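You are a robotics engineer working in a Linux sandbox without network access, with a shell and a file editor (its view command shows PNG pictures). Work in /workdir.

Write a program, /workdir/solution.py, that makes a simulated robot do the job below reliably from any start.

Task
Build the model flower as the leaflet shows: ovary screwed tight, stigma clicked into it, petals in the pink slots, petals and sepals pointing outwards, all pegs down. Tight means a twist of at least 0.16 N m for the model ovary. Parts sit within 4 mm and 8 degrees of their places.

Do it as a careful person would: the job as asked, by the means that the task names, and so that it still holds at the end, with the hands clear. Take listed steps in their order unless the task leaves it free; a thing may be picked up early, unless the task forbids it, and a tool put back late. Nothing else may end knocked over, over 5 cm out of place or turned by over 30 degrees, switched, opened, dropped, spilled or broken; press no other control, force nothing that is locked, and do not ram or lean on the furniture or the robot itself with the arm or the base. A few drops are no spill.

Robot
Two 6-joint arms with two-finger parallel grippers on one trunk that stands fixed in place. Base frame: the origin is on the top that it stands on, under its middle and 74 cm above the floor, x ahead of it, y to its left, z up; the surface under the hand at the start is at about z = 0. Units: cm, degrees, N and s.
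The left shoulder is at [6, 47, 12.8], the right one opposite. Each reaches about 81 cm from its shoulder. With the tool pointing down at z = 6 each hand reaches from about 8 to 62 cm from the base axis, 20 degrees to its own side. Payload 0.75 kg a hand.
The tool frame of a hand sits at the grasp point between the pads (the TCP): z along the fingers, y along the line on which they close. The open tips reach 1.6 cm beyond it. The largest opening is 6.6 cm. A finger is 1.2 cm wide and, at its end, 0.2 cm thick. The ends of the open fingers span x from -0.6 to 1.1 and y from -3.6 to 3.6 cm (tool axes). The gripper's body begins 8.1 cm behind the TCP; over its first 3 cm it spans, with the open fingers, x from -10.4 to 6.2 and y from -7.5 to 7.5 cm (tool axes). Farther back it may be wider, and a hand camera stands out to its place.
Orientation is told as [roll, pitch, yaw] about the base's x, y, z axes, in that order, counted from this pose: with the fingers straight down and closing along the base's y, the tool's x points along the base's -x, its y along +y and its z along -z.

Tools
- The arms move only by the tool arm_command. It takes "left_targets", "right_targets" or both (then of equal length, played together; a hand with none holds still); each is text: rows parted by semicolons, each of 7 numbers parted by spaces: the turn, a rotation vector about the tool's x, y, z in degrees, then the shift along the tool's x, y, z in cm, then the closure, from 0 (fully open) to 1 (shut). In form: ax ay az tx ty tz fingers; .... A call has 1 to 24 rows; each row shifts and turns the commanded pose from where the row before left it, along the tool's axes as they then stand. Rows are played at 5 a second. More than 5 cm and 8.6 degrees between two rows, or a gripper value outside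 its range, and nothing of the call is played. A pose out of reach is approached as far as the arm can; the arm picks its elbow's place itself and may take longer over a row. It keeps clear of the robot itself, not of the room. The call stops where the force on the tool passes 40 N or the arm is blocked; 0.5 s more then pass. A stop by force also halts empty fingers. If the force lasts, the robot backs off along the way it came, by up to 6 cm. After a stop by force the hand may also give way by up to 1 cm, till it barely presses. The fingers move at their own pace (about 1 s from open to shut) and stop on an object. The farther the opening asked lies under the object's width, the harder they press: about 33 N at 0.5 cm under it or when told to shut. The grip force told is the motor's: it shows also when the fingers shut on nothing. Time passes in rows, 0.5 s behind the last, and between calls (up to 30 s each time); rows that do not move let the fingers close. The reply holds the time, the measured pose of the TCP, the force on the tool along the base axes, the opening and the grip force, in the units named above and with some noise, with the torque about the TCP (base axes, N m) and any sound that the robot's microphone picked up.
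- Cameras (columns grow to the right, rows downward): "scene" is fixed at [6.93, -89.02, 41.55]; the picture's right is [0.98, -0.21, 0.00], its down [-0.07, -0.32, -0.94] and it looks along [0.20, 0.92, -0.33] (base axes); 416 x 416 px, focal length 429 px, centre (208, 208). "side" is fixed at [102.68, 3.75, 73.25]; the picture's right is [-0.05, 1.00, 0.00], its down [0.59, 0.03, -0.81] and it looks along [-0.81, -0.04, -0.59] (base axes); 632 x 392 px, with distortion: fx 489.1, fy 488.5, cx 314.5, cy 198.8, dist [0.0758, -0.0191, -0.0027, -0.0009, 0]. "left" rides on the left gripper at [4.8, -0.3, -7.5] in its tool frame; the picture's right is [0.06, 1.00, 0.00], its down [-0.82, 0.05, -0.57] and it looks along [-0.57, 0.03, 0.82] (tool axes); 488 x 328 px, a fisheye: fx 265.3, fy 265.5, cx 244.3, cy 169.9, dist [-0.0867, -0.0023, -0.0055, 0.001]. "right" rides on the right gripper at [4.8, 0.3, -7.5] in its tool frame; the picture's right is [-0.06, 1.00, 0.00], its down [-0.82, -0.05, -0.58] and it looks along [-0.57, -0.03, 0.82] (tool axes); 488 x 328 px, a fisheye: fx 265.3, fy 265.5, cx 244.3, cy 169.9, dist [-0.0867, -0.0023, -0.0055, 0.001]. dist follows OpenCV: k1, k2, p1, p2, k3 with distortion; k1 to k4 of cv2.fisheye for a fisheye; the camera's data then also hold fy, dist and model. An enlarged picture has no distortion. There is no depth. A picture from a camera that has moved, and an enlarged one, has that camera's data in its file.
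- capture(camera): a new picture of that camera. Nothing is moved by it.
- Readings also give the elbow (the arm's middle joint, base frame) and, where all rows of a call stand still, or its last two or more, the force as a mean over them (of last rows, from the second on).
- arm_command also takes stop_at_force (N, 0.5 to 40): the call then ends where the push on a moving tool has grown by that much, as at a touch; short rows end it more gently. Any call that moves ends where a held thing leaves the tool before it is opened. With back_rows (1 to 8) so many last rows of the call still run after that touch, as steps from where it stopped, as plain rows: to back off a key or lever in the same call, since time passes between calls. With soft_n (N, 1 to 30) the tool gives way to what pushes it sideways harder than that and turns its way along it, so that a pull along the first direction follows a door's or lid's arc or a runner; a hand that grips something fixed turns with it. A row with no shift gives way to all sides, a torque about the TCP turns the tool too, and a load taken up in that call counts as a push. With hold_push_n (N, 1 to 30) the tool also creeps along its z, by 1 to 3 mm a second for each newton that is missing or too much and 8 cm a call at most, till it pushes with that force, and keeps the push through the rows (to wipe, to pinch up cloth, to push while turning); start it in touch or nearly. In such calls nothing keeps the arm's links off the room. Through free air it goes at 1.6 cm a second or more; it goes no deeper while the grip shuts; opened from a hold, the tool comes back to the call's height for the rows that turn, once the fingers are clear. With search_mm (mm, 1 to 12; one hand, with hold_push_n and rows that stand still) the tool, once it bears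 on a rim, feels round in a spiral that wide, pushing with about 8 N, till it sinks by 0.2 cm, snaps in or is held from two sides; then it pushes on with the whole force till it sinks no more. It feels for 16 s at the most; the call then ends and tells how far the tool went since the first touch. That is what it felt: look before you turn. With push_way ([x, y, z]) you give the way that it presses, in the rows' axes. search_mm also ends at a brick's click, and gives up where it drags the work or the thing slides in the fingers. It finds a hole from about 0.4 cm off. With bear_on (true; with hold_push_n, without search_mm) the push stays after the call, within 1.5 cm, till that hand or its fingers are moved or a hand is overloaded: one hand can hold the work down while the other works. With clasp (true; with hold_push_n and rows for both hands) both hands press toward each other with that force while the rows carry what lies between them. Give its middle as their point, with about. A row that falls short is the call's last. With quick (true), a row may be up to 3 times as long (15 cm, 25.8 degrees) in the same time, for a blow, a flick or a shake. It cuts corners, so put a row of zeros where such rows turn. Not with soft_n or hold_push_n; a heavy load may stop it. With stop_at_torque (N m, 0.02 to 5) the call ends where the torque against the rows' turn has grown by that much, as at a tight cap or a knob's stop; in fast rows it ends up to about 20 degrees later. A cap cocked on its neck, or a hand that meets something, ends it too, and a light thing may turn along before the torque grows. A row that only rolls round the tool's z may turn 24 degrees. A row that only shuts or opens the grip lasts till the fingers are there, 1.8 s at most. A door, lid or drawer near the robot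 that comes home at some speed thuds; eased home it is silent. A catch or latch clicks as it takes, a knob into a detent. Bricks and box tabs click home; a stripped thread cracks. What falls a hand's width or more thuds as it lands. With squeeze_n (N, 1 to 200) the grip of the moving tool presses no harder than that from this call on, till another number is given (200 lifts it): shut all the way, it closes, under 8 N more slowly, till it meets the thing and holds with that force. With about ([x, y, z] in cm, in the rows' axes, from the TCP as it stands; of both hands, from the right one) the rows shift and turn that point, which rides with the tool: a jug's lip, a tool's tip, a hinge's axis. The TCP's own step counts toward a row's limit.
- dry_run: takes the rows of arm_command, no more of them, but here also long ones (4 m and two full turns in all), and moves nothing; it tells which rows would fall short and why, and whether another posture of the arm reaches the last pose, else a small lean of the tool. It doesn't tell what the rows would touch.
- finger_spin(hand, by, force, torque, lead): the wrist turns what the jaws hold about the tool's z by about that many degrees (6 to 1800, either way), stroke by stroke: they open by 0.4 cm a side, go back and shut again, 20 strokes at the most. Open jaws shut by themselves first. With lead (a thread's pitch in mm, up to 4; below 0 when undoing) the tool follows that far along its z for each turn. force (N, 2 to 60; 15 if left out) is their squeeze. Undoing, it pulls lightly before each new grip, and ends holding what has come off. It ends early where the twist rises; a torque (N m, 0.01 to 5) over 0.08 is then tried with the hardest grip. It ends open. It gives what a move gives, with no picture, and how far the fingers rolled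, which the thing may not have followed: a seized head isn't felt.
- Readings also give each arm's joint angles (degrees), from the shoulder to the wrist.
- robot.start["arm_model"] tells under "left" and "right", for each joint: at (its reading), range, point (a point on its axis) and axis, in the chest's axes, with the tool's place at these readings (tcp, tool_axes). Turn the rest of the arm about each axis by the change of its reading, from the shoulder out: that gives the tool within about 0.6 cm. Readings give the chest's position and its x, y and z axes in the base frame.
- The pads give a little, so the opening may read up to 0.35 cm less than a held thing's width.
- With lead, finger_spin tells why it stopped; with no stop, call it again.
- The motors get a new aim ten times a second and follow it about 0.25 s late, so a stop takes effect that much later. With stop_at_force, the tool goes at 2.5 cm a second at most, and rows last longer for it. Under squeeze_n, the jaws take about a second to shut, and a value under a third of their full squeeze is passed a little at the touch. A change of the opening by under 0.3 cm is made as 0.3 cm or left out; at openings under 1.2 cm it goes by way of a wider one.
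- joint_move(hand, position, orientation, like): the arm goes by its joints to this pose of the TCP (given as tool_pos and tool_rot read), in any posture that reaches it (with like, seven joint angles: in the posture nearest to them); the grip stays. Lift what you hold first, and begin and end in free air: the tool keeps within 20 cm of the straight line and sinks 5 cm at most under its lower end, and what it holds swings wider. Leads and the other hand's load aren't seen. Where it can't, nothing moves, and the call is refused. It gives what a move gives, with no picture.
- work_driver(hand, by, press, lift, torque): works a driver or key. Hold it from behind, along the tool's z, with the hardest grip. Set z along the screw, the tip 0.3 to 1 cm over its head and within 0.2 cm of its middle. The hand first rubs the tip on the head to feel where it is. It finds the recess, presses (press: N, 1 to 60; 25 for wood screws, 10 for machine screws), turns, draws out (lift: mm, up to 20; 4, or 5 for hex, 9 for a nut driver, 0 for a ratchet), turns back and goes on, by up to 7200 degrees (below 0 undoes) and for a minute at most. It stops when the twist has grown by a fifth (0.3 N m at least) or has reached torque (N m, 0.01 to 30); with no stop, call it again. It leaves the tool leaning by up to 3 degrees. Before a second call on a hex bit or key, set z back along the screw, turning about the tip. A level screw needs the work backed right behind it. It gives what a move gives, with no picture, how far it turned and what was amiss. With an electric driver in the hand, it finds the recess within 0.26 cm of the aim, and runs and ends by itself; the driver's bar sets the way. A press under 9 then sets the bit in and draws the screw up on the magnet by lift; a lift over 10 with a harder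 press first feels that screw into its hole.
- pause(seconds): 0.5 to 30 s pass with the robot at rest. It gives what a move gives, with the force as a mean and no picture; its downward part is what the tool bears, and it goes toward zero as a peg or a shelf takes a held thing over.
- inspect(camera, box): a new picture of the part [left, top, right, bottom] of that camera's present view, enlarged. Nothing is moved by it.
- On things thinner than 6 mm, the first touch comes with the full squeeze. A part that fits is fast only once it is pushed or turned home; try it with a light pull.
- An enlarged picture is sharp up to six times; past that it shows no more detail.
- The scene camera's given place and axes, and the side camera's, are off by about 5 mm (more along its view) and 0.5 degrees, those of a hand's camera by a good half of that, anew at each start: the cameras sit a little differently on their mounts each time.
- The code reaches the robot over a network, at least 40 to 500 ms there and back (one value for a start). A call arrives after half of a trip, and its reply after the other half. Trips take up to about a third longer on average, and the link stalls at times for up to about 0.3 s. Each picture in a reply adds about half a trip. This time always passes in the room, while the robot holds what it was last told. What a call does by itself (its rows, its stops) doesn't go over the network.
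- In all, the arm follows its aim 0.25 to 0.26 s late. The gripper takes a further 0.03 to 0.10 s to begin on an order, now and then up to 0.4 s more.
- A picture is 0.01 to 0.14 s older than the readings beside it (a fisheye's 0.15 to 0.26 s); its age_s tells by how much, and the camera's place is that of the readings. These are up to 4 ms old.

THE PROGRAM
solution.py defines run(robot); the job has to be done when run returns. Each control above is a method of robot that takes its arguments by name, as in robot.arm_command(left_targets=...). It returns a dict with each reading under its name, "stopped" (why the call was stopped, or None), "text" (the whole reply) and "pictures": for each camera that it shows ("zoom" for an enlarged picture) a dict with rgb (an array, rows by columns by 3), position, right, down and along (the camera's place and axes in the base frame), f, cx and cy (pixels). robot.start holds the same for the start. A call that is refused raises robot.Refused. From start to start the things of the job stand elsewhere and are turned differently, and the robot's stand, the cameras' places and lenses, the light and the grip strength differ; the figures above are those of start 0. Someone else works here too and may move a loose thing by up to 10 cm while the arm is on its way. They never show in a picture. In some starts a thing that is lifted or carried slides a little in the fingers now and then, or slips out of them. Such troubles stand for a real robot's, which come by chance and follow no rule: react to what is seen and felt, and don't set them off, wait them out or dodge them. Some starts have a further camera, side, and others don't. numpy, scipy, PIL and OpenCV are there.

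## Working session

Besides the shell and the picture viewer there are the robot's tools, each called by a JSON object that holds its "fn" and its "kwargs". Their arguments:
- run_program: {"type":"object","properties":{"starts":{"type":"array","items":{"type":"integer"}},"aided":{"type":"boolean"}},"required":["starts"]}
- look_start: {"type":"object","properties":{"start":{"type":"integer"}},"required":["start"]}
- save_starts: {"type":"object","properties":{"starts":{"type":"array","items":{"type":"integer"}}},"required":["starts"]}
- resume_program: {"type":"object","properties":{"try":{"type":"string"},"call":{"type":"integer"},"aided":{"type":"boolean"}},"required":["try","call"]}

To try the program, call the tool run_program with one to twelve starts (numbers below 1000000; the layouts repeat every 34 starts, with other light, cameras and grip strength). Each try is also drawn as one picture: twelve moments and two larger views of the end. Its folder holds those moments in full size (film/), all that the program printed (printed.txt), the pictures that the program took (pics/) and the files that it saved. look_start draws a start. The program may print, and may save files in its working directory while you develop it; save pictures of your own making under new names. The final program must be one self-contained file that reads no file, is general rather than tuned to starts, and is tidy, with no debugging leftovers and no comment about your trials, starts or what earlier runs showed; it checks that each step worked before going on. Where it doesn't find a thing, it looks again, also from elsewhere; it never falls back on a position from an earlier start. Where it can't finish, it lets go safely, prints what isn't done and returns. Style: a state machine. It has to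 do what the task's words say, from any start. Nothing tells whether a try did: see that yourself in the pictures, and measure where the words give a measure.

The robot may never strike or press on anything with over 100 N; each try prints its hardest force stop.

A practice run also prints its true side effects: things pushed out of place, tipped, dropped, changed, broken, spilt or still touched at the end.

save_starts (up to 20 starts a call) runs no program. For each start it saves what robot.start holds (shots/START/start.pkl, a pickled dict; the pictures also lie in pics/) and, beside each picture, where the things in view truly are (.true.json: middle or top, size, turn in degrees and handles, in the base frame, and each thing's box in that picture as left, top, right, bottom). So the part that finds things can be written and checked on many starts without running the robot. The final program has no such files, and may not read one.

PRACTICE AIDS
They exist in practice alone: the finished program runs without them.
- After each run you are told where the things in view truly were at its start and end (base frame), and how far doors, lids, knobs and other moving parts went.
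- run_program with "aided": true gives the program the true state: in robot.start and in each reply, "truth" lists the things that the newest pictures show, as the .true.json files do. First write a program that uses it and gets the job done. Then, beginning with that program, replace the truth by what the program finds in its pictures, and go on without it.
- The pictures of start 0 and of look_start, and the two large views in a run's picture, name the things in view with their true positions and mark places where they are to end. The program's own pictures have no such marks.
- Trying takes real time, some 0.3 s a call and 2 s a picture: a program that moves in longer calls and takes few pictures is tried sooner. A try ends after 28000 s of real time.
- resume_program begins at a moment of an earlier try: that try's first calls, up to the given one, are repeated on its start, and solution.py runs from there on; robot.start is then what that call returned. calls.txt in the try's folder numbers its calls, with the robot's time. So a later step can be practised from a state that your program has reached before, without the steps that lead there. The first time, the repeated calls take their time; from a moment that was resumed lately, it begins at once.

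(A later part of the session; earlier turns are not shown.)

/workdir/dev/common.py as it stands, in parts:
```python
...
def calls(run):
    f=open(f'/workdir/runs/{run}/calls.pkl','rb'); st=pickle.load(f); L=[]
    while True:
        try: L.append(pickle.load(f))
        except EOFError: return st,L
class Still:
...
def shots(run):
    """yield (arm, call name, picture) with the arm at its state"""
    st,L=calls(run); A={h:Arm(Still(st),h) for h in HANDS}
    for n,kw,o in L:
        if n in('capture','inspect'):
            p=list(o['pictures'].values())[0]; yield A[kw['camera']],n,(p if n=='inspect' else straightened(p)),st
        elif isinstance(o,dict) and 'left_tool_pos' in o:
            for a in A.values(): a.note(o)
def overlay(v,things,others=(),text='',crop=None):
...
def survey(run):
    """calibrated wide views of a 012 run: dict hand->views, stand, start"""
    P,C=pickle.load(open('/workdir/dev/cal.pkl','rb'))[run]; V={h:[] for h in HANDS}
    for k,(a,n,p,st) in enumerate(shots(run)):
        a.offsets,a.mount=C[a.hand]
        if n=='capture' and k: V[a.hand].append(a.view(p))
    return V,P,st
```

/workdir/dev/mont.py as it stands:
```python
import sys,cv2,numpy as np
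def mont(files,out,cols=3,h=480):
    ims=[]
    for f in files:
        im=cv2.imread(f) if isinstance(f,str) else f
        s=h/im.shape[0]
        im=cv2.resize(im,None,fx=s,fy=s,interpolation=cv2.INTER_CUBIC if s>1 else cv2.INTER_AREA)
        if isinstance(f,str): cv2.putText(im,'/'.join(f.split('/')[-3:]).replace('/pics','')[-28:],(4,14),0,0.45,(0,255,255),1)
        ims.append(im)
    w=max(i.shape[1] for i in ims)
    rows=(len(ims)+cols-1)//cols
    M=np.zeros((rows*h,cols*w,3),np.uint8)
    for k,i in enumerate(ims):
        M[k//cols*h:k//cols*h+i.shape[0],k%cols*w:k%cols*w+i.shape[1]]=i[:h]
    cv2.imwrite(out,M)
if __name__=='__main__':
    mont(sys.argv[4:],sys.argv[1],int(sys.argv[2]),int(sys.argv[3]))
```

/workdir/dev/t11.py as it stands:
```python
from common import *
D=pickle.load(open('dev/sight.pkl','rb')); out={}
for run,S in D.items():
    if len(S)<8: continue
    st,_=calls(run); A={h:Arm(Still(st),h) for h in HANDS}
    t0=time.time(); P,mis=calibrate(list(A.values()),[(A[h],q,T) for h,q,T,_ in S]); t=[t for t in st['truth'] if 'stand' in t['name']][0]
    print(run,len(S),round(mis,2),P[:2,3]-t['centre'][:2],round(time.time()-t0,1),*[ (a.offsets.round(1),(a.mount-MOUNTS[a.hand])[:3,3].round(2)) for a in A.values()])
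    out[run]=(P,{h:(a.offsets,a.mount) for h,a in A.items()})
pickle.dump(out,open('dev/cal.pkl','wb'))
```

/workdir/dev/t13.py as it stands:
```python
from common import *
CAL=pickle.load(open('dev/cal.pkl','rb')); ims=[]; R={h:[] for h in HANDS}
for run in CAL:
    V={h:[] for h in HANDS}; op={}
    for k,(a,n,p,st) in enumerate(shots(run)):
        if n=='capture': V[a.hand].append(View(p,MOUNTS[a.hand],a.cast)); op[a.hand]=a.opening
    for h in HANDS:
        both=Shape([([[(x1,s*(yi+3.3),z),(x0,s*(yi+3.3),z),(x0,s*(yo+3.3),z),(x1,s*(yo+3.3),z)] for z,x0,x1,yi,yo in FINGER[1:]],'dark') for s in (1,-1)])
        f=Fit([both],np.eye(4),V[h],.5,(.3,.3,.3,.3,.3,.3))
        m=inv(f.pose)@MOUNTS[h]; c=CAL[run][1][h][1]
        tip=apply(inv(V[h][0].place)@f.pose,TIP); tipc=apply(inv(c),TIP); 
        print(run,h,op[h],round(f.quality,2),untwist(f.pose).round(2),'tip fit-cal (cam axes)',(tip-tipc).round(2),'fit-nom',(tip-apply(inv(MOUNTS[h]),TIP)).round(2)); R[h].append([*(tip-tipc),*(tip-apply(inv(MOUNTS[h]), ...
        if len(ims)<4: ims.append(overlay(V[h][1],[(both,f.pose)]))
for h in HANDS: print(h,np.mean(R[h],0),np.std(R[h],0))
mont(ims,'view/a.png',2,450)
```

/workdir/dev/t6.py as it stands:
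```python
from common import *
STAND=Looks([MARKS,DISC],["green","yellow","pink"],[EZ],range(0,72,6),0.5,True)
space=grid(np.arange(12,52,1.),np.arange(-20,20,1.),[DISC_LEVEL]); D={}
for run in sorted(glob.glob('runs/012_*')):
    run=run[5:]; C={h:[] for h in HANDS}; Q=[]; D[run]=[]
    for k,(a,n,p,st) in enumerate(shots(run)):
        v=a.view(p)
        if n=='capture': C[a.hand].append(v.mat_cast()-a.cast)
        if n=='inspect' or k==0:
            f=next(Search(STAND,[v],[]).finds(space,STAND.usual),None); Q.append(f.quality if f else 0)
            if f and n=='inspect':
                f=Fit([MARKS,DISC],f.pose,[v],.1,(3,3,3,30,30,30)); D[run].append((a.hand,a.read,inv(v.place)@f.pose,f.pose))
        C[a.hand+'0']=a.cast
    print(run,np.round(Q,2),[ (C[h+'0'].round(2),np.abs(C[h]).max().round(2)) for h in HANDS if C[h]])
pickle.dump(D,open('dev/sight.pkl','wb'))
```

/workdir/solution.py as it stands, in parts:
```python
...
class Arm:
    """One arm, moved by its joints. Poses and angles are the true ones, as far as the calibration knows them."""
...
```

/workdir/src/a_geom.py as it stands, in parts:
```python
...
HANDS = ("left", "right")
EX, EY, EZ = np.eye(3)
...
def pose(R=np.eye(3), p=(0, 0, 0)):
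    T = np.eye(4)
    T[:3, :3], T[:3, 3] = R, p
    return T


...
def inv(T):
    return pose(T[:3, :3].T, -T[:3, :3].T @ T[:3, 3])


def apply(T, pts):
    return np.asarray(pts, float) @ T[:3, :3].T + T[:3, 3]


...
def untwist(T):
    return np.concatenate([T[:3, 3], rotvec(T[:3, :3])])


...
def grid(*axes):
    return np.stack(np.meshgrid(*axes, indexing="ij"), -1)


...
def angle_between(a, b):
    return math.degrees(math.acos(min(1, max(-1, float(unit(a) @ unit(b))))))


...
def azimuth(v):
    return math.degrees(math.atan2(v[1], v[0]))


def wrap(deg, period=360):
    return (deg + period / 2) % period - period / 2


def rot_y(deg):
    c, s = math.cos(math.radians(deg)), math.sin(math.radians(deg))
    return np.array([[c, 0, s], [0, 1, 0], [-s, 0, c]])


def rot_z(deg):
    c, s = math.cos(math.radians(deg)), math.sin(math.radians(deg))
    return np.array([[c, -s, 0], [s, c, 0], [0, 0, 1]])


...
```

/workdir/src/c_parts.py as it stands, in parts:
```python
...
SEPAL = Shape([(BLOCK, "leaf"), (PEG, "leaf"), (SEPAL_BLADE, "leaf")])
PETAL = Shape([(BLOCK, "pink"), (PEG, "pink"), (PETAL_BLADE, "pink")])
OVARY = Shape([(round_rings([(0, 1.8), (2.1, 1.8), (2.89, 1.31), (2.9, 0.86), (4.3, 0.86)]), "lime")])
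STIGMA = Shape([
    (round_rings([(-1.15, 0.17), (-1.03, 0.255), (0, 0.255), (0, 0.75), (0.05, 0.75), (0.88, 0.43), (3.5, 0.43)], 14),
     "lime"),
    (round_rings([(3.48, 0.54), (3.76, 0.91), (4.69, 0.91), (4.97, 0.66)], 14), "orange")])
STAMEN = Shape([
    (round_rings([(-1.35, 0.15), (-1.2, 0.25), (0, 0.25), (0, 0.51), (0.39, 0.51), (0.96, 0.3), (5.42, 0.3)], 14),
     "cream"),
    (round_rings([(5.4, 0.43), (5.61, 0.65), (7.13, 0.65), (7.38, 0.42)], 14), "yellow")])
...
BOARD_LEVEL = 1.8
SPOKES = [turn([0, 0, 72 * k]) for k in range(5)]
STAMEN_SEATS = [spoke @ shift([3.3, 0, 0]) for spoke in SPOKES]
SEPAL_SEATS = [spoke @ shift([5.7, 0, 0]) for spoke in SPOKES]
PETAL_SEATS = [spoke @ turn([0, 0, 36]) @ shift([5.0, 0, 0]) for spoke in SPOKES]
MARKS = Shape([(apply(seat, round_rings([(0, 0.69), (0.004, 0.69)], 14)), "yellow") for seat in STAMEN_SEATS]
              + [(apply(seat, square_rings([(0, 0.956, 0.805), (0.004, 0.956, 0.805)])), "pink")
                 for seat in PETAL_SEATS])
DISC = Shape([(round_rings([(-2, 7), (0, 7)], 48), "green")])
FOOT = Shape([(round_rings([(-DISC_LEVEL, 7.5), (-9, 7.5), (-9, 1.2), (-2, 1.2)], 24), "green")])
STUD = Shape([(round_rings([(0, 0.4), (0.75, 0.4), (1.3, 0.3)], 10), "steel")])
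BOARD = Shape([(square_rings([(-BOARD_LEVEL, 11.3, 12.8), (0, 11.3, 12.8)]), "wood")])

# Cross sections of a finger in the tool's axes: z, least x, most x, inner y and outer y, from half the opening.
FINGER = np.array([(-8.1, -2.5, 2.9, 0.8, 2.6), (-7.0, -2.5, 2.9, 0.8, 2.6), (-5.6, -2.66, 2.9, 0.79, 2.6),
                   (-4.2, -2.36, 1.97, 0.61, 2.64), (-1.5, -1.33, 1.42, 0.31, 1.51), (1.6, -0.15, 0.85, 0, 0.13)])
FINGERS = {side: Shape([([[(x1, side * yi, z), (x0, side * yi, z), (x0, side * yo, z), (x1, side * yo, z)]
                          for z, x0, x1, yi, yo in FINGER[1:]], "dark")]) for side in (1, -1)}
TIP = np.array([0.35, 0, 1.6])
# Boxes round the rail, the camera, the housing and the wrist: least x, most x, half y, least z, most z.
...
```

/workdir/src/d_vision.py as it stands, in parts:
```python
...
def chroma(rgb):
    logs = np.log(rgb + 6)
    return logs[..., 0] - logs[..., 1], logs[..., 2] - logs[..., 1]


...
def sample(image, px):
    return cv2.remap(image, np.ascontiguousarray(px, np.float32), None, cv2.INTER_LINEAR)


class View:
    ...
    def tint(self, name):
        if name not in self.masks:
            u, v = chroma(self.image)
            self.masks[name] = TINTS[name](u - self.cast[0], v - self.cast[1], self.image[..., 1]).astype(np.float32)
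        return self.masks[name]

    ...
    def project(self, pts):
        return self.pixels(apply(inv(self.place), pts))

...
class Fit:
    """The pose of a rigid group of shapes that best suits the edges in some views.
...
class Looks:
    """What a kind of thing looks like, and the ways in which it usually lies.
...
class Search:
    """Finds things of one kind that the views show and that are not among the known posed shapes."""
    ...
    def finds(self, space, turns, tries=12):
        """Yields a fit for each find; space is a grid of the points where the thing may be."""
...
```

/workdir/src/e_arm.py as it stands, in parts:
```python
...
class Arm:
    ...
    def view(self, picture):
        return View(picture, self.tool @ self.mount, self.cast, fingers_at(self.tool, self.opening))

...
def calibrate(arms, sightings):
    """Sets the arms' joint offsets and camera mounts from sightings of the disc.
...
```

View /workdir/view/a.png

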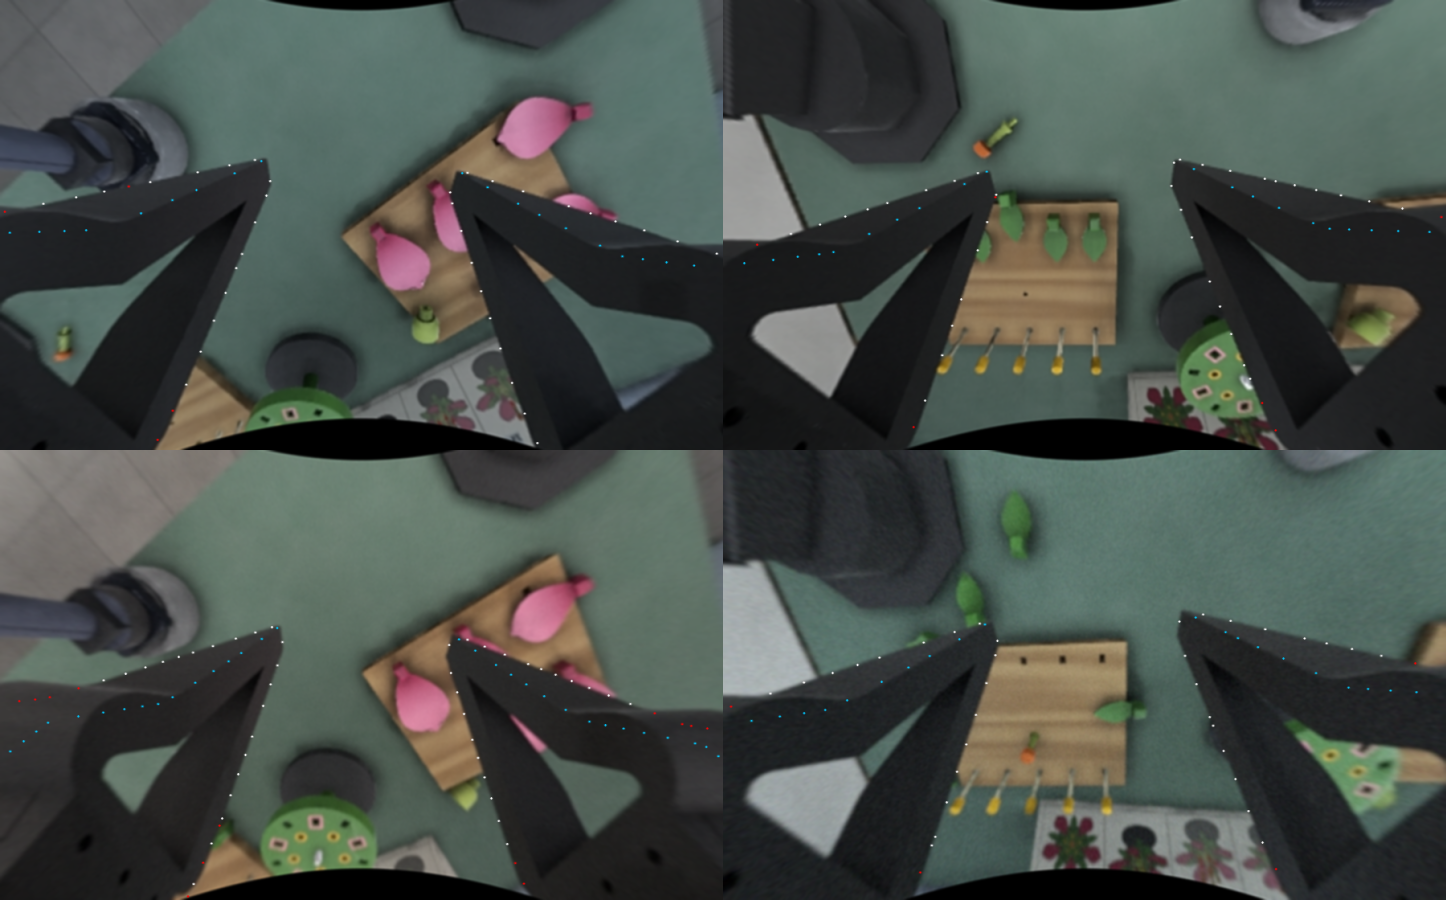

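```bash
cd /workdir
python3 - <<'EOF'
s=open('/workdir/src/c_parts.py').read()
a=s.index('FINGER = np.array'); b=s.index('FINGERS = {')
s=s[:a]+'''FINGER = np.array([(-7.7, -2.5, 2.9, 0.8, 2.6), (-6.6, -2.5, 2.9, 0.8, 2.6), (-5.2, -2.66, 2.9, 0.79, 2.6),
                   (-3.8, -2.36, 1.97, 0.61, 2.64), (-1.1, -1.33, 1.42, 0.31, 1.51), (2.0, -0.15, 0.85, 0, 0.13)])
'''+s[b:]
s=s.replace('TIP = np.array([0.35, 0, 1.6])','TIP = np.array([0.35, 0, 2.0])')
open('/workdir/src/c_parts.py','w').write(s)
EOF
cat > dev/looks.py <<'EOF'
YAWS=range(0,360,15)
LK={'sepal':Looks([SEPAL],['leaf'],[EZ,(-.336,0,.942),(.247,.969,0),(.247,-.969,0),(.169,.932,.32),(.169,-.932,.32),(-.207,0,-.978),EX],YAWS,.35),
'petal':Looks([PETAL],['pink'],[EZ,(-.3,0,.95),(-.509,0,.861),(-.488,.318,.813),(-.488,-.318,.813),(.231,0,-.973),(.426,.905,0),(.426,-.905,0)],YAWS,.55),
'ovary':Looks([OVARY],['lime'],[EX,EZ],YAWS,.35),
'stigma':Looks([STIGMA],['orange','lime'],[EX,EZ],YAWS,.3),
'stamen':Looks([STAMEN],['yellow','cream'],[EX,EZ],YAWS,.3)}
BD=Looks([BOARD],['wood'],[EZ],range(-24,25,3),.8,True)
EOF
cat > dev/t14.py <<'EOF'
from common import *
exec(open('dev/looks.py').read())
ims=[]
for run in sys.argv[1:]:
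    V,P,st=survey(run); known=[(DISC,P),(FOOT,P)]; found={h:[] for h in HANDS}
    for h,side in (('left',1),('right',-1)):
        t0=time.time()
        f=next(Search(BD,V[h],known).finds(grid(np.arange(15,50,1.),side*np.arange(15,50,1.),[BOARD_LEVEL]),BD.usual),None)
        print(run,h,'board',f and (round(f.quality,2),untwist(f.pose).round(1)),round(time.time()-t0,1))
        if f: known.append((BOARD,f.pose)); found[h].append((BOARD,f.pose))
        for name in (['petal','ovary'] if side>0 else ['stigma','stamen','sepal']):
            t0=time.time(); zs={'stamen':[.6,2.4,8.2],'stigma':[.9,2.7,5.9]}.get(name,[1,2,3,4])
            S=Search(LK[name],V[h],known)
            for f in S.finds(grid(np.arange(-2,54,.6),side*np.arange(0,60,.6),zs),LK[name].usual):
                sh=LK[name].shapes[0]; known.append((sh,f.pose)); found[h].append((sh,f.pose)); c=apply(f.pose,sh.centre)
                T=[t for t in st['truth'] if t['name'].endswith(name)]; t=min(T,key=lambda t:np.linalg.norm(t['centre']-c)) if T else None
                print('  ',name,round(f.quality,2),round(f.seen,2),c.round(1),round(angle_between(f.pose[:3,2],EZ)),round(azimuth(f.pose[:3,0])),'low',apply(f.pose,sh.vertices)[:,2].min().round(2),t and ((c-t['centre']).round(1),t['tilt'],round(wrap(azimuth(f.pose[:3,0])-t['yaw']-90))))
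            print('  ',name,'time',round(time.time()-t0,1))
    ims+=[overlay(V[h][k],found[h],known) for h in HANDS for k in (0,2)]
mont(ims,'view/a.png',2,450)
EOF
python3 dev/t14.py 012_start1 | sed 's/array//g'
```

```text
012_start1 left board (np.float64(0.75), ([33.1, 29.1,  1.9, -0.1,  1.3, -1.6])) 0.3
   petal 0.95 0.73 [27.2 20.6  2.6] 3 -2 low 0.24 (([ 0.3, -0.3, -0.2]), 4, -1)
   petal 0.92 0.72 [38.7 37.5  2.5] 3 -2 low 0.17 (([ 0.3, -0.3, -0.3]), 4, -1)
   petal 0.9 0.64 [26.6 39.3  1. ] 18 -86 low -0.45 (([ 0.4, -0.2, -0.4]), 19, -2)
   petal 0.93 0.55 [38.5 28.9  2.5] 3 -2 low 0.18 (([ 0.4, -0.3, -0.3]), 4, -1)
   petal 0.93 0.53 [27.5 29.2  2.5] 3 -2 low 0.13 (([ 0.4, -0.3, -0.3]), 4, -1)
   petal time 2.7
   ovary 0.92 0.68 [46.3 18.6  1.4] 112 109 low -0.21 None
   ovary time 0.5
012_start1 right board (np.float64(0.77), ([ 33.2, -32. ,   1.9,   0.4,   0.7,  -0.3])) 0.4
   stigma 0.79 0.36 [ 35.1 -31.9   3.1] 1 2 low 0.03 None
   stigma time 0.7
   stamen 0.77 0.62 [ 41.5 -41.9   4.2] 0 153 low -0.14 (([ 0. , -0.4, -0.6]), 0, 153)
   stamen 0.79 0.47 [ 41.7 -31.9   4.2] 1 -35 low -0.19 (([ 0.2, -0.4, -0.6]), 0, -35)
   stamen 0.89 0.63 [ 41.7 -21.8   4.3] 1 -175 low -0.1 (([ 0.2, -0.3, -0.5]), 0, -175)
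   stamen 0.89 0.45 [ 41.7 -26.9   4.1] 0 92 low -0.22 (([ 0.2, -0.4, -0.7]), 0, 92)
   stamen 0.71 0.45 [ 41.6 -37.    4.3] 0 39 low -0.08 (([ 0.1, -0.5, -0.5]), 0, 39)
   stamen time 3.0
   sepal 0.86 0.98 [ 31.  -19.7   1.5] 9 -90 low -0.57 (([ 0.2, -0.2, -0.5]), 7, -1)
   sepal 0.83 0.74 [ 15.9 -37.1   0.4] 20 -167 low -0.51 (([-0. , -0.2, -0.5]), 20, 1)
   sepal 0.7 0.86 [  8.2 -30.3   0.3] 20 -178 low -0.57 (([-0. , -0.1, -0.6]), 20, 0)
   sepal 0.79 0.62 [ 21.9 -45.1   1.3] 9 -48 low -0.6 (([-0.1, -0.3, -0.6]), 11, -2)
   sepal time 8.5
```

```bash
cd /workdir; cat > dev/t15.py <<'EOF'
from common import *
exec(open('dev/looks.py').read())
D=pickle.load(open('dev/sight.pkl','rb')); ST={}; W={}
for run,S in D.items():
    if len(S)<8: continue
    ST[run]=calls(run)[0]; W[run]=[(a.hand,a.read.copy(),a.cast,p) for k,(a,n,p,st) in enumerate(shots(run)) if n=='capture' and k]
from_truth=lambda t,sh: None
for scale,level in ((1,11.2),(1.015,11.2),(1,11.6),(1.015,11.0)):
    DISC_LEVEL=level; E=[]; Z={h:[] for h in HANDS}; M=[]
    for run,S in D.items():
        if len(S)<8: continue
        st=ST[run]; A={h:Arm(Still(st),h) for h in HANDS}
        P,mis=calibrate(list(A.values()),[(A[h],q,pose(T[:3,:3],T[:3,3]*scale)) for h,q,T,_ in S]); t=[t for t in st['truth'] if 'stand' in t['name']][0]
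        E.append([*(P[:2,3]-t['centre'][:2]),mis]); M+=[(inv(MOUNTS[h])@a.mount)[:3,3] for h,a in A.items()]
        for h,nm,sh in (('left','petal',PETAL),('right','stamen',STAMEN)):
            V=[]
            for hh,q,c,p in W[run]:
                if hh==h: A[h].read=q; V.append(A[h].view(p))
            for t in [t for t in st['truth'] if t['name'].endswith(nm) and t['tilt']<5][:3]:
                R=rot_z(t['yaw']+90)@rot_y(-t['tilt']); G=pose(R,np.array(t['centre'])-R@sh.centre-[0,0,.3]); f=Fit([sh],G,V,.8,play=.25)
                if f.quality>.7: Z[h].append(apply(f.pose,sh.centre)-t['centre'])
    print(scale,level,'stand',np.mean(E,0),np.std(E,0),'mount',np.mean(M,0),*[(h,len(z),np.mean(z,0),np.std(z,0)) for h,z in Z.items()])
EOF
python3 dev/t15.py | sed 's/array//g'
```

```text
1 11.2 stand [ 0.447 -0.051  1.102] [0.364 0.32  0.1  ] mount [-0.059 -0.153  0.207] ('left', 27, ([ 0.375, -0.077, -0.315]), ([0.355, 0.293, 0.094])) ('right', 20, ([ 0.305, -0.206, -0.554]), ([0.269, 0.336, 0.067]))
1.015 11.2 stand [ 0.464 -0.045  1.085] [0.368 0.33  0.116] mount [-0.06  -0.05  -0.141] ('left', 27, ([ 0.371, -0.064,  0.045]), ([0.355, 0.294, 0.088])) ('right', 17, ([ 0.222, -0.181, -0.219]), ([0.146, 0.349, 0.069]))
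1 11.6 stand [ 0.447 -0.051  1.102] [0.364 0.32  0.1  ] mount [-0.059 -0.153  0.207] ('left', 27, ([ 0.375, -0.077, -0.315]), ([0.355, 0.293, 0.094])) ('right', 20, ([ 0.305, -0.206, -0.554]), ([0.269, 0.336, 0.067]))
1.015 11.0 stand [ 0.464 -0.045  1.085] [0.368 0.33  0.116] mount [-0.06  -0.05  -0.141] ('left', 27, ([ 0.371, -0.064,  0.045]), ([0.355, 0.294, 0.088])) ('right', 17, ([ 0.222, -0.181, -0.219]), ([0.146, 0.349, 0.069]))
```

```bash
cd /workdir; python3 - <<'EOF'
s=open('/workdir/src/c_parts.py').read()
a=s.index('FINGER = np.array'); b=s.index('FINGERS = {')
s=s[:a]+'''FINGER = np.array([(-8.1, -2.5, 2.9, 0.8, 2.6), (-7.0, -2.5, 2.9, 0.8, 2.6), (-5.6, -2.66, 2.9, 0.79, 2.6),
                   (-4.2, -2.36, 1.97, 0.61, 2.64), (-1.5, -1.33, 1.42, 0.31, 1.51), (1.6, -0.15, 0.85, 0, 0.13)])
'''+s[b:]
s=s.replace('TIP = np.array([0.35, 0, 2.0])','TIP = np.array([0.35, 0, 1.6])')
for x,y in (('[3.3, 0, 0]','[3.35, 0, 0]'),('[5.7, 0, 0]','[5.78, 0, 0]'),('[5.0, 0, 0]','[5.075, 0, 0]'),('(0, 0.69), (0.004, 0.69)','(0, 0.7), (0.004, 0.7)'),('0.956, 0.805','0.97, 0.817'),('(-2, 7), (0, 7)','(-2, 7.1), (0, 7.1)')):
    assert x in s; s=s.replace(x,y)
open('/workdir/src/c_parts.py','w').write(s)
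EOF
python3 dev/t6.py | cut -c1-110 | head -3; python3 dev/t11.py > /dev/null;  python3 dev/t14.py 012_start0 012_start3 012_start10 012_start16  | sed 's/array//g;s/np.float64//g' | grep -v time > /tmp/o1 & python3 dev/t14.py  012_start21 012_start24 012_start28 012_start33 | sed 's/array//g;s/np.float64//g' | grep -v time > /tmp/o2; wait; cat /tmp/o1 /tmp/o2 | awk '/board/{printf "\n%s\n",$0;next} {printf "%s:%s ",substr($1,1,3),$2}'
```

```text
012_start0 [0.92 0.95 0.94 0.94 0.96 0.95 0.95 0.95 0.93 0.95 0.95 0.93 0.96] [(array([-0.03,  0.02]), np.floa
012_start1 [0.9  0.95 0.94 0.94 0.95 0.92 0.97 0.98 0.97 0.96 0.96 0.95 0.96] [(array([ 0.03, -0.03]), np.floa
012_start10 [0.97 0.94 0.94 0.93 0.98 0.96 0.93 0.95 0.94 0.96 0.99 0.95 0.96] [(array([-0.02,  0.01]), np.flo

012_start0 left board ((0.64), ([32.9, 27. ,  2.3, -0.3, -0.8,  5. ])) 0.3
pet:0.91 pet:0.91 pet:0.96 pet:0.91 pet:0.92 ova:0.88 
012_start0 right board ((0.81), ([ 33.1, -31.7,   2.3,   0.7,  -0.5,  -0.2])) 0.4
sti:0.86 sta:0.79 sta:0.88 sta:0.8 sta:0.89 sta:0.86 sep:0.93 sep:0.92 sep:0.89 sep:0.92 sep:0.88 
012_start3 left board ((0.71), ([28.9, 34.1,  2.3, -0.4,  0. , -9.1])) 0.3
pet:0.89 pet:0.91 pet:0.96 pet:0.91 pet:0.94 ova:0.86 
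012_start3 right board ((0.85), ([ 29.7, -26.2,   2.3,   0.3,   0.1,   0.3])) 0.4
sti:0.85 sta:0.84 sta:0.89 sta:0.84 sta:0.8 sta:0.91 sep:0.79 sep:0.86 sep:0.76 sep:0.77 sep:0.86 
012_start10 left board ((0.71), ([35.1, 26.6,  2.3, -0.9, -0.4, -5.2])) 0.2
pet:0.89 pet:0.89 pet:0.91 pet:0.95 pet:0.95 ova:0.93 
012_start10 right board ((0.85), ([ 35.6, -32.1,   2.3,   0.6,  -0.3,  -6.3])) 0.3
sti:0.84 sta:0.81 sta:0.76 sta:0.88 sta:0.92 sta:0.83 sep:0.89 sep:0.92 sep:0.85 sep:0.93 sep:0.9 
012_start16 left board ((0.79), ([29.6, 34.7,  2.2, -0.4,  1. ,  2.1])) 0.3
pet:0.92 pet:0.91 pet:0.96 pet:0.93 pet:0.85 ova:0.88 
012_start16 right board ((0.84), ([ 28.5, -26.4,   2.2,   0.2,  -0. ,   0.1])) 0.3
sti:0.82 sta:0.83 sta:0.88 sta:0.91 sta:0.86 sta:0.77 sep:0.86 sep:0.88 sep:0.87 sep:0.91 sep:0.89 
012_start21 left board ((0.72), ([30.6, 29.1,  2.2, -0.4,  1.6, -3.6])) 0.3
pet:0.94 pet:0.9 pet:0.94 pet:0.94 pet:0.97 ova:0.96 
012_start21 right board ((0.73), ([ 33.1, -31.7,   2.2,   0.5,   1.6,  -0.4])) 0.3
sti:0.85 sta:0.86 sta:0.84 sta:0.78 sta:0.84 sta:0.82 sep:0.92 sep:0.81 sep:0.88 sep:0.69 sep:0.92 
012_start24 left board ((0.77), ([34.6, 29.8,  2.1, -0.8, -0.5,  2.3])) 0.3
pet:0.93 pet:0.87 pet:0.91 pet:0.94 pet:0.93 ova:0.9 
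012_start24 right board ((0.88), ([ 32.7, -31.7,   2.3,   0.8,  -0.5,  -0.6])) 0.4
sti:0.94 sta:0.76 sta:0.9 sta:0.88 sta:0.83 sta:0.79 sep:0.91 sep:0.96 sep:0.87 sep:0.93 sep:0.89 
012_start28 left board ((0.71), ([28.8, 29.8,  2.2, -1. ,  1.4,  1.8])) 0.3
pet:0.9 pet:0.89 pet:0.92 pet:0.96 pet:0.96 ova:0.95 
012_start28 right board ((0.76), ([ 34.4, -31.3,   2.3,   0.4,  -0.9,  -6.4])) 0.3
sti:0.86 sta:0.88 sta:0.85 sta:0.85 sta:0.88 sta:0.77 sep:0.82 sep:0.83 sep:0.82 sep:0.81 sep:0.86 
012_start33 left board ((0.66), ([33.7, 33.1,  2.4, -0.4, -0.8,  0.3])) 0.3
pet:0.85 pet:0.85 pet:0.92 pet:0.93 pet:0.77 ova:0.89 
012_start33 right board ((0.87), ([ 34.6, -23.9,   2.2,   0. ,   0.9,   1.8])) 0.4
sti:0.88 sta:0.8 sta:0.81 sta:0.85 sta:0.86 sta:0.86 sep:0.92 sep:0.83 sep:0.86 sep:0.89 sep:0.89 
```

```bash
cd /workdir; sed -i 's/(-BOARD_LEVEL, 11.3, 12.8), (0, 11.3, 12.8)/(-BOARD_LEVEL, 11.5, 13), (0, 11.5, 13)/' src/c_parts.py; cat /tmp/o1 /tmp/o2 | awk '/ovary|stigma/ || (/sepal|petal/ && !/ [234] -?[0-9]+ low/)' | cut -c1-120
cat > dev/t16.py <<'EOF'
from common import *
ims=[]
for run in sys.argv[1:]:
    V,P,st=survey(run); G=grid(np.arange(70,35,-.2),np.arange(35,-35,-.2),[0.])[:,:,0]
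    for h in HANDS:
        v=V[h][4]; ims.append(np.clip(sample(v.image,v.project(G)),0,255).astype(np.uint8)[...,::-1]); 
        u,w=chroma(sample(v.image,v.project(G))); ims.append(np.dstack([np.clip(128+400*(w-v.cast[1]),0,255),sample(v.tint('paper'),v.project(G))*255,np.clip(128+400*(u-v.cast[0]),0,255)]).astype(np.uint8))
mont(ims,'view/a.png',4,175)
EOF
python3 dev/t16.py 012_start{0,1,3,10,16,21,24,28,33}
```

```text
   petal 0.91 0.83 [36.2 39.   1.3] 18 -126 low -0.08 (([ 0.6, -0.2, -0.1]), 19, -2)
   petal 0.92 0.62 [23.7 39.7  1.3] 17 -105 low -0.15 (([ 0.6, -0.1, -0.1]), 18, -1)
   ovary 0.88 0.8 [39.  16.   3.9] 93 145 low 2.1 None
   stigma 0.86 0.75 [ 13.5 -33.    0.4] 88 55 low -0.39 None
   sepal 0.93 0.63 [ 26.3 -21.7   1.8] 5 0 low 0.24 (([ 0.2, -0.2, -0.2]), 3, 0)
   sepal 0.92 0.37 [ 26.3 -41.7   1.6] 5 0 low 0.02 (([ 0.2, -0.2, -0.4]), 3, 0)
   sepal 0.88 0.52 [ 23.3 -32.    1.6] 8 4 low -0.06 (([ 0.2, -0.2, -0.3]), 7, 1)
   petal 0.89 0.81 [40.1 43.7  1.5] 18 -99 low 0.14 (([0.7, 0.5, 0.1]), 19, 2)
   ovary 0.86 0.62 [36.  24.7  3.9] 92 80 low 2.09 None
   stigma 0.85 0.4 [ 31.5 -25.9   3.5] 2 -148 low 0.42 None
   sepal 0.79 0.94 [  6.2 -23.1   0.7] 19 155 low -0.21 (([ 1.4,  0.4, -0.2]), 20, 0)
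   sepal 0.86 0.81 [ 13.  -30.4   0.8] 19 91 low -0.07 (([ 1.4,  0.3, -0.1]), 20, 1)
   sepal 0.76 0.69 [ 37.6 -41.2   1.6] 90 6 low 0.08 (([1.5, 0.4, 0.1]), 90, -90)
   sepal 0.77 0.92 [ 29.9 -13.5   2. ] 26 -44 low -0.02 (([ 1.3,  0.5, -0. ]), 28, 4)
   petal 0.91 0.76 [46.1 38.5  1.4] 17 -83 low -0.01 (([ 0.8, -0.4,  0. ]), 18, -1)
   ovary 0.93 0.82 [43.3 18.2  3.8] 91 -148 low 2.0 None
   stigma 0.84 0.39 [ 37.7 -32.5   3.3] 1 70 low 0.21 None
   sepal 0.92 0.52 [ 28.2 -36.4   1.9] 7 -5 low 0.39 (([-0.1, -0.4, -0.1]), 3, 1)
   sepal 0.85 0.42 [ 27.7 -41.3   1.7] 6 -6 low 0.25 (([-0.1, -0.3, -0.3]), 3, 0)
   sepal 0.93 0.58 [ 18.5 -32.5   0.8] 21 -75 low -0.09 (([-0.1, -0.2, -0.1]), 20, 0)
   sepal 0.9 0.49 [ 29.4 -26.4   2. ] 7 -7 low 0.47 (([-0. , -0.3,  0. ]), 3, -1)
   ovary 0.88 0.68 [37.8 23.   3.8] 90 -167 low 1.98 None
   stigma 0.82 0.73 [ 14.9 -33.4   0.4] 88 -7 low -0.43 None
   sepal 0.86 0.73 [ 21.3 -21.4   2. ] 6 1 low 0.44 (([0.2, 0.1, 0. ]), 3, 1)
   sepal 0.88 0.8 [ 10.2 -22.4   0.8] 16 32 low -0.24 (([ 0.2,  0.2, -0.1]), 20, 0)
   sepal 0.87 0.72 [ 17.9 -13.5   1.6] 5 -6 low -0.06 (([ 0.2,  0.3, -0.3]), 7, 0)
   sepal 0.91 0.38 [ 21.3 -36.3   1.6] 5 1 low 0.12 (([ 0.2,  0.2, -0.4]), 3, 1)
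   sepal 0.89 0.47 [ 21.3 -31.3   1.9] 5 0 low 0.33 (([ 0.2,  0.2, -0.1]), 3, 0)
   petal 0.94 0.59 [25.1 40.5  1.3] 18 -90 low -0.06 (([ 0.3,  0. , -0.1]), 18, -1)
   ovary 0.96 0.81 [38.5 16.6  3.7] 91 166 low 1.95 None
   stigma 0.85 0.5 [ 35.  -31.8   3.5] 2 45 low 0.39 None
   sepal 0.81 0.84 [ 34.7 -19.5   1.7] 7 -69 low -0.26 (([ 0.2, -0. , -0.3]), 7, 0)
   sepal 0.88 0.74 [ 15.1 -31.9   0.5] 17 19 low -0.42 (([-0.1,  0.1, -0.4]), 20, -1)
   sepal 0.69 0.56 [ 22.7 -44.    1.6] 18 128 low -0.54 (([-0.1, -0. , -0.4]), 24, 4)
   petal 0.91 0.71 [20.4 42.   0.1] 32 -115 low -0.37 (([ 0.5, -0. , -0.4]), 33, 6)
   ovary 0.9 0.78 [39.9 18.8  3.6] 92 140 low 1.77 None
   stigma 0.94 0.8 [ 14.3 -27.6   0.3] 88 138 low -0.5 None
   sepal 0.96 0.51 [ 25.9 -26.7   1.8] 6 1 low 0.23 (([-0.2, -0.2, -0.2]), 3, 1)
   petal 0.89 0.79 [38.3 41.3  1.3] 18 -65 low -0.05 (([-0.4,  0.5, -0.1]), 19, 2)
   petal 0.92 0.69 [39.5 26.2  1.4] 19 -152 low -0.03 (([-0.3,  0.5, -0. ]), 19, 2)
   ovary 0.95 0.83 [47.5  9.9  2.1] 92 149 low 0.29 None
   stigma 0.86 0.39 [ 36.5 -31.6   3.5] 1 -55 low 0.41 None
   sepal 0.82 0.98 [ 32.8 -13.7   1.1] 169 179 low -0.22 (([ 0.3,  0.7, -0.1]), 168, 179)
   sepal 0.83 0.83 [ 25.8 -17.4   1.8] 6 18 low 0.22 (([ 0.3,  0.5, -0.1]), 7, 1)
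   sepal 0.82 0.63 [ 35.6 -43.1   1.5] 6 92 low -0.21 (([ 0.4,  0.6, -0.4]), 7, 1)
   sepal 0.81 0.8 [ 12.6 -26.2   0.6] 20 138 low -0.28 (([ 0.2,  0.5, -0.3]), 20, 1)
   sepal 0.86 0.43 [ 27.6 -30.4   1.8] 5 -5 low 0.31 (([ 0.3,  0.6, -0.2]), 3, 2)
   petal 0.77 0.51 [24.7 47.7  0.4] 36 -178 low -0.11 (([ 0.8, -0.5, -0.1]), 36, 11)
   ovary 0.89 0.6 [44.5 21.7  4.2] 92 -48 low 2.42 None
   stigma 0.88 0.73 [ 13.9 -32.1   0.4] 90 -17 low -0.53 None
   sepal 0.92 0.7 [ 27.2 -19.1   1.9] 5 3 low 0.34 (([ 0.8, -0.5, -0.1]), 3, 1)
   sepal 0.83 0.79 [ 27.  -14.2   2. ] 8 2 low 0.41 (([ 0.7, -0.6,  0. ]), 3, 0)
   sepal 0.86 0.8 [ 16.6 -24.3   0.8] 19 -80 low -0.1 (([ 0.8, -0.5, -0.1]), 20, 0)
   sepal 0.89 0.54 [ 27.3 -24.1   1.9] 7 2 low 0.27 (([ 0.7, -0.5, -0.1]), 3, 0)
   sepal 0.89 0.61 [ 28.1 -36.1   1.8] 10 85 low -0.35 (([ 0.8, -0.5, -0.2]), 7, 0)
```

View /workdir/view/a.png

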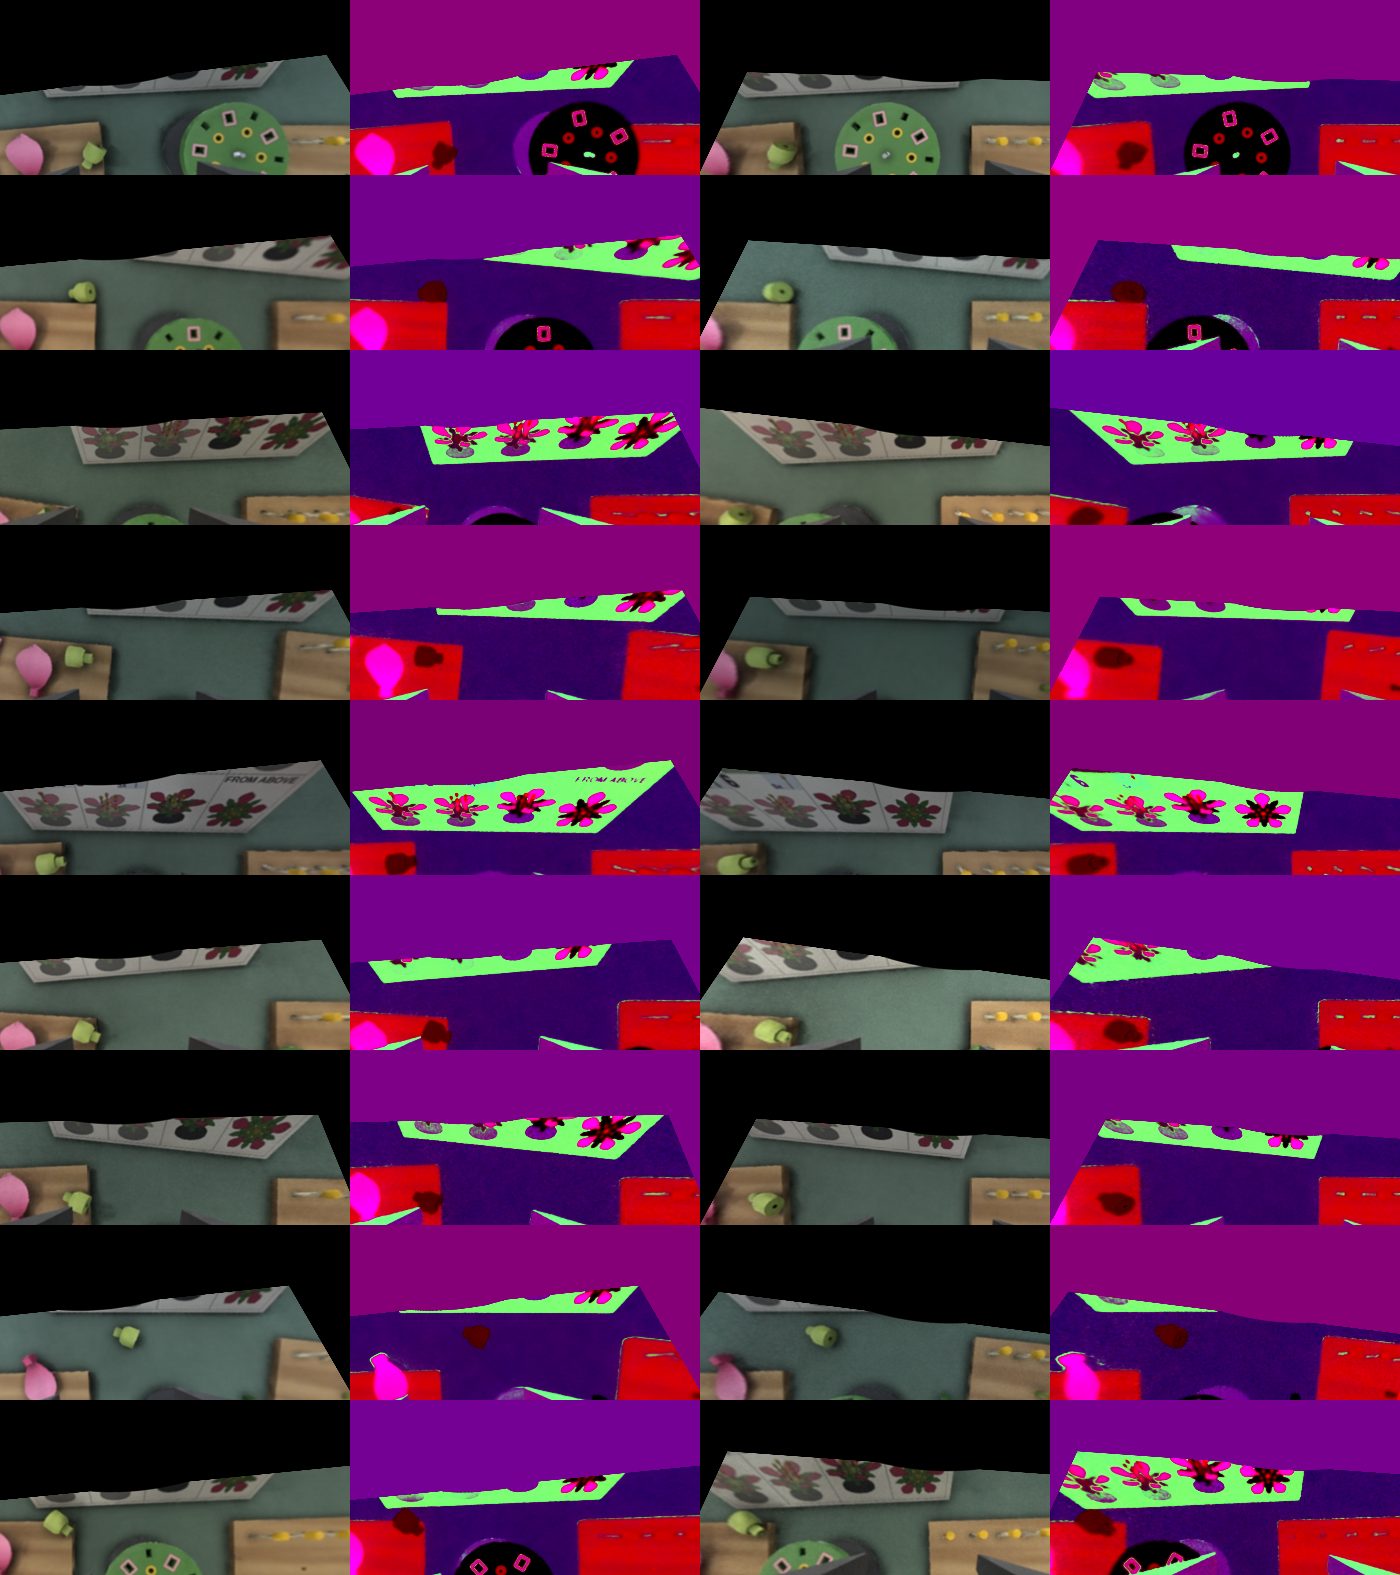

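```bash
cd /workdir; cat > dev/t17.py <<'EOF'
from common import *
STAND=Looks([MARKS,DISC],["green","yellow","pink"],[EZ],range(0,72,6),0.5,True)
space=grid(np.arange(12,52,1.),np.arange(-20,20,1.),[DISC_LEVEL]); ims=[]
for run in ('012_start19','012_start33'):
  for k,(a,n,p,st) in enumerate(shots(run)):
    if n=='capture' and k: continue
    v=a.view(p); S=Search(STAND,[v],[]); fs=[]; old=S.fit_at
    def fa(seed,turns):
        f=old(seed,turns); fs.append((seed,f)); return f
    S.fit_at=fa; f=next(S.finds(space,STAND.usual,3),None)
    if not f:
        print(run,k,[(s.round(1),round(f.quality,2),untwist(f.pose).round(1)) for s,f in fs],[t['centre'] for t in st['truth'] if 'stand' in t['name']],a.cast)
        ims+=[overlay(v,[(MARKS,fs[0][1].pose),(DISC,fs[0][1].pose)]),np.dstack([v.tint(t)*255 for t in ('pink','green','yellow')]).astype(np.uint8)]
print(a.chain.limits,a.chain.tool)
mont(ims,'view/a.png',2,400)
import re
for l in open('dev/summ.txt'):
    if 'stand' in l:
        c=np.array(eval(re.search(r'\[.*?\]',l).group(0))); d=[np.hypot(c[0]-6,c[1]-s*47) for s in (1,-1)]; print(np.round(d),end=' ')
EOF
python3 dev/t17.py | sed 's/array//g'
```

```text
012_start33 15 [(([33.7, 11.5, 11.2]), np.float64(0.26), ([34.1,  9.2,  8.8,  3.4, -2.1, 66.3])), (([34.7, 11. , 11.2]), np.float64(0.26), ([34. ,  9.1,  8.7,  3.3, -1.3,  9.6])), (([34.8,  9.9, 11.2]), np.float64(0.17), ([34.4, 10.4,  9.5,  1.9,  2.7, 28.3]))] [[33.8, 6.9, 6.3]] [ 0.026 -0.052]
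[[-175.  175.]
 [-104.   70.]
 [   2.  178.]
 [-175.  175.]
 [-105.  126.]
 [-175.  175.]] 19.973670168499332
[62. 54.] [54. 56.] [51. 53.] [48. 58.] [55. 52.] [53. 53.] [54. 50.] [54. 49.] [57. 53.] [58. 53.] [51. 52.] [50. 54.] [53. 51.] [50. 54.] [55. 55.] [55. 49.] [46. 58.] [53. 54.] [56. 53.] [54. 55.] [56. 54.] [51. 50.] [48. 56.] [58. 53.] [50. 53.] [50. 59.] [49. 53.] [57. 55.] [53. 53.] [56. 51.] [53. 53.] [56. 52.] [61. 49.] [49. 61.] 
```

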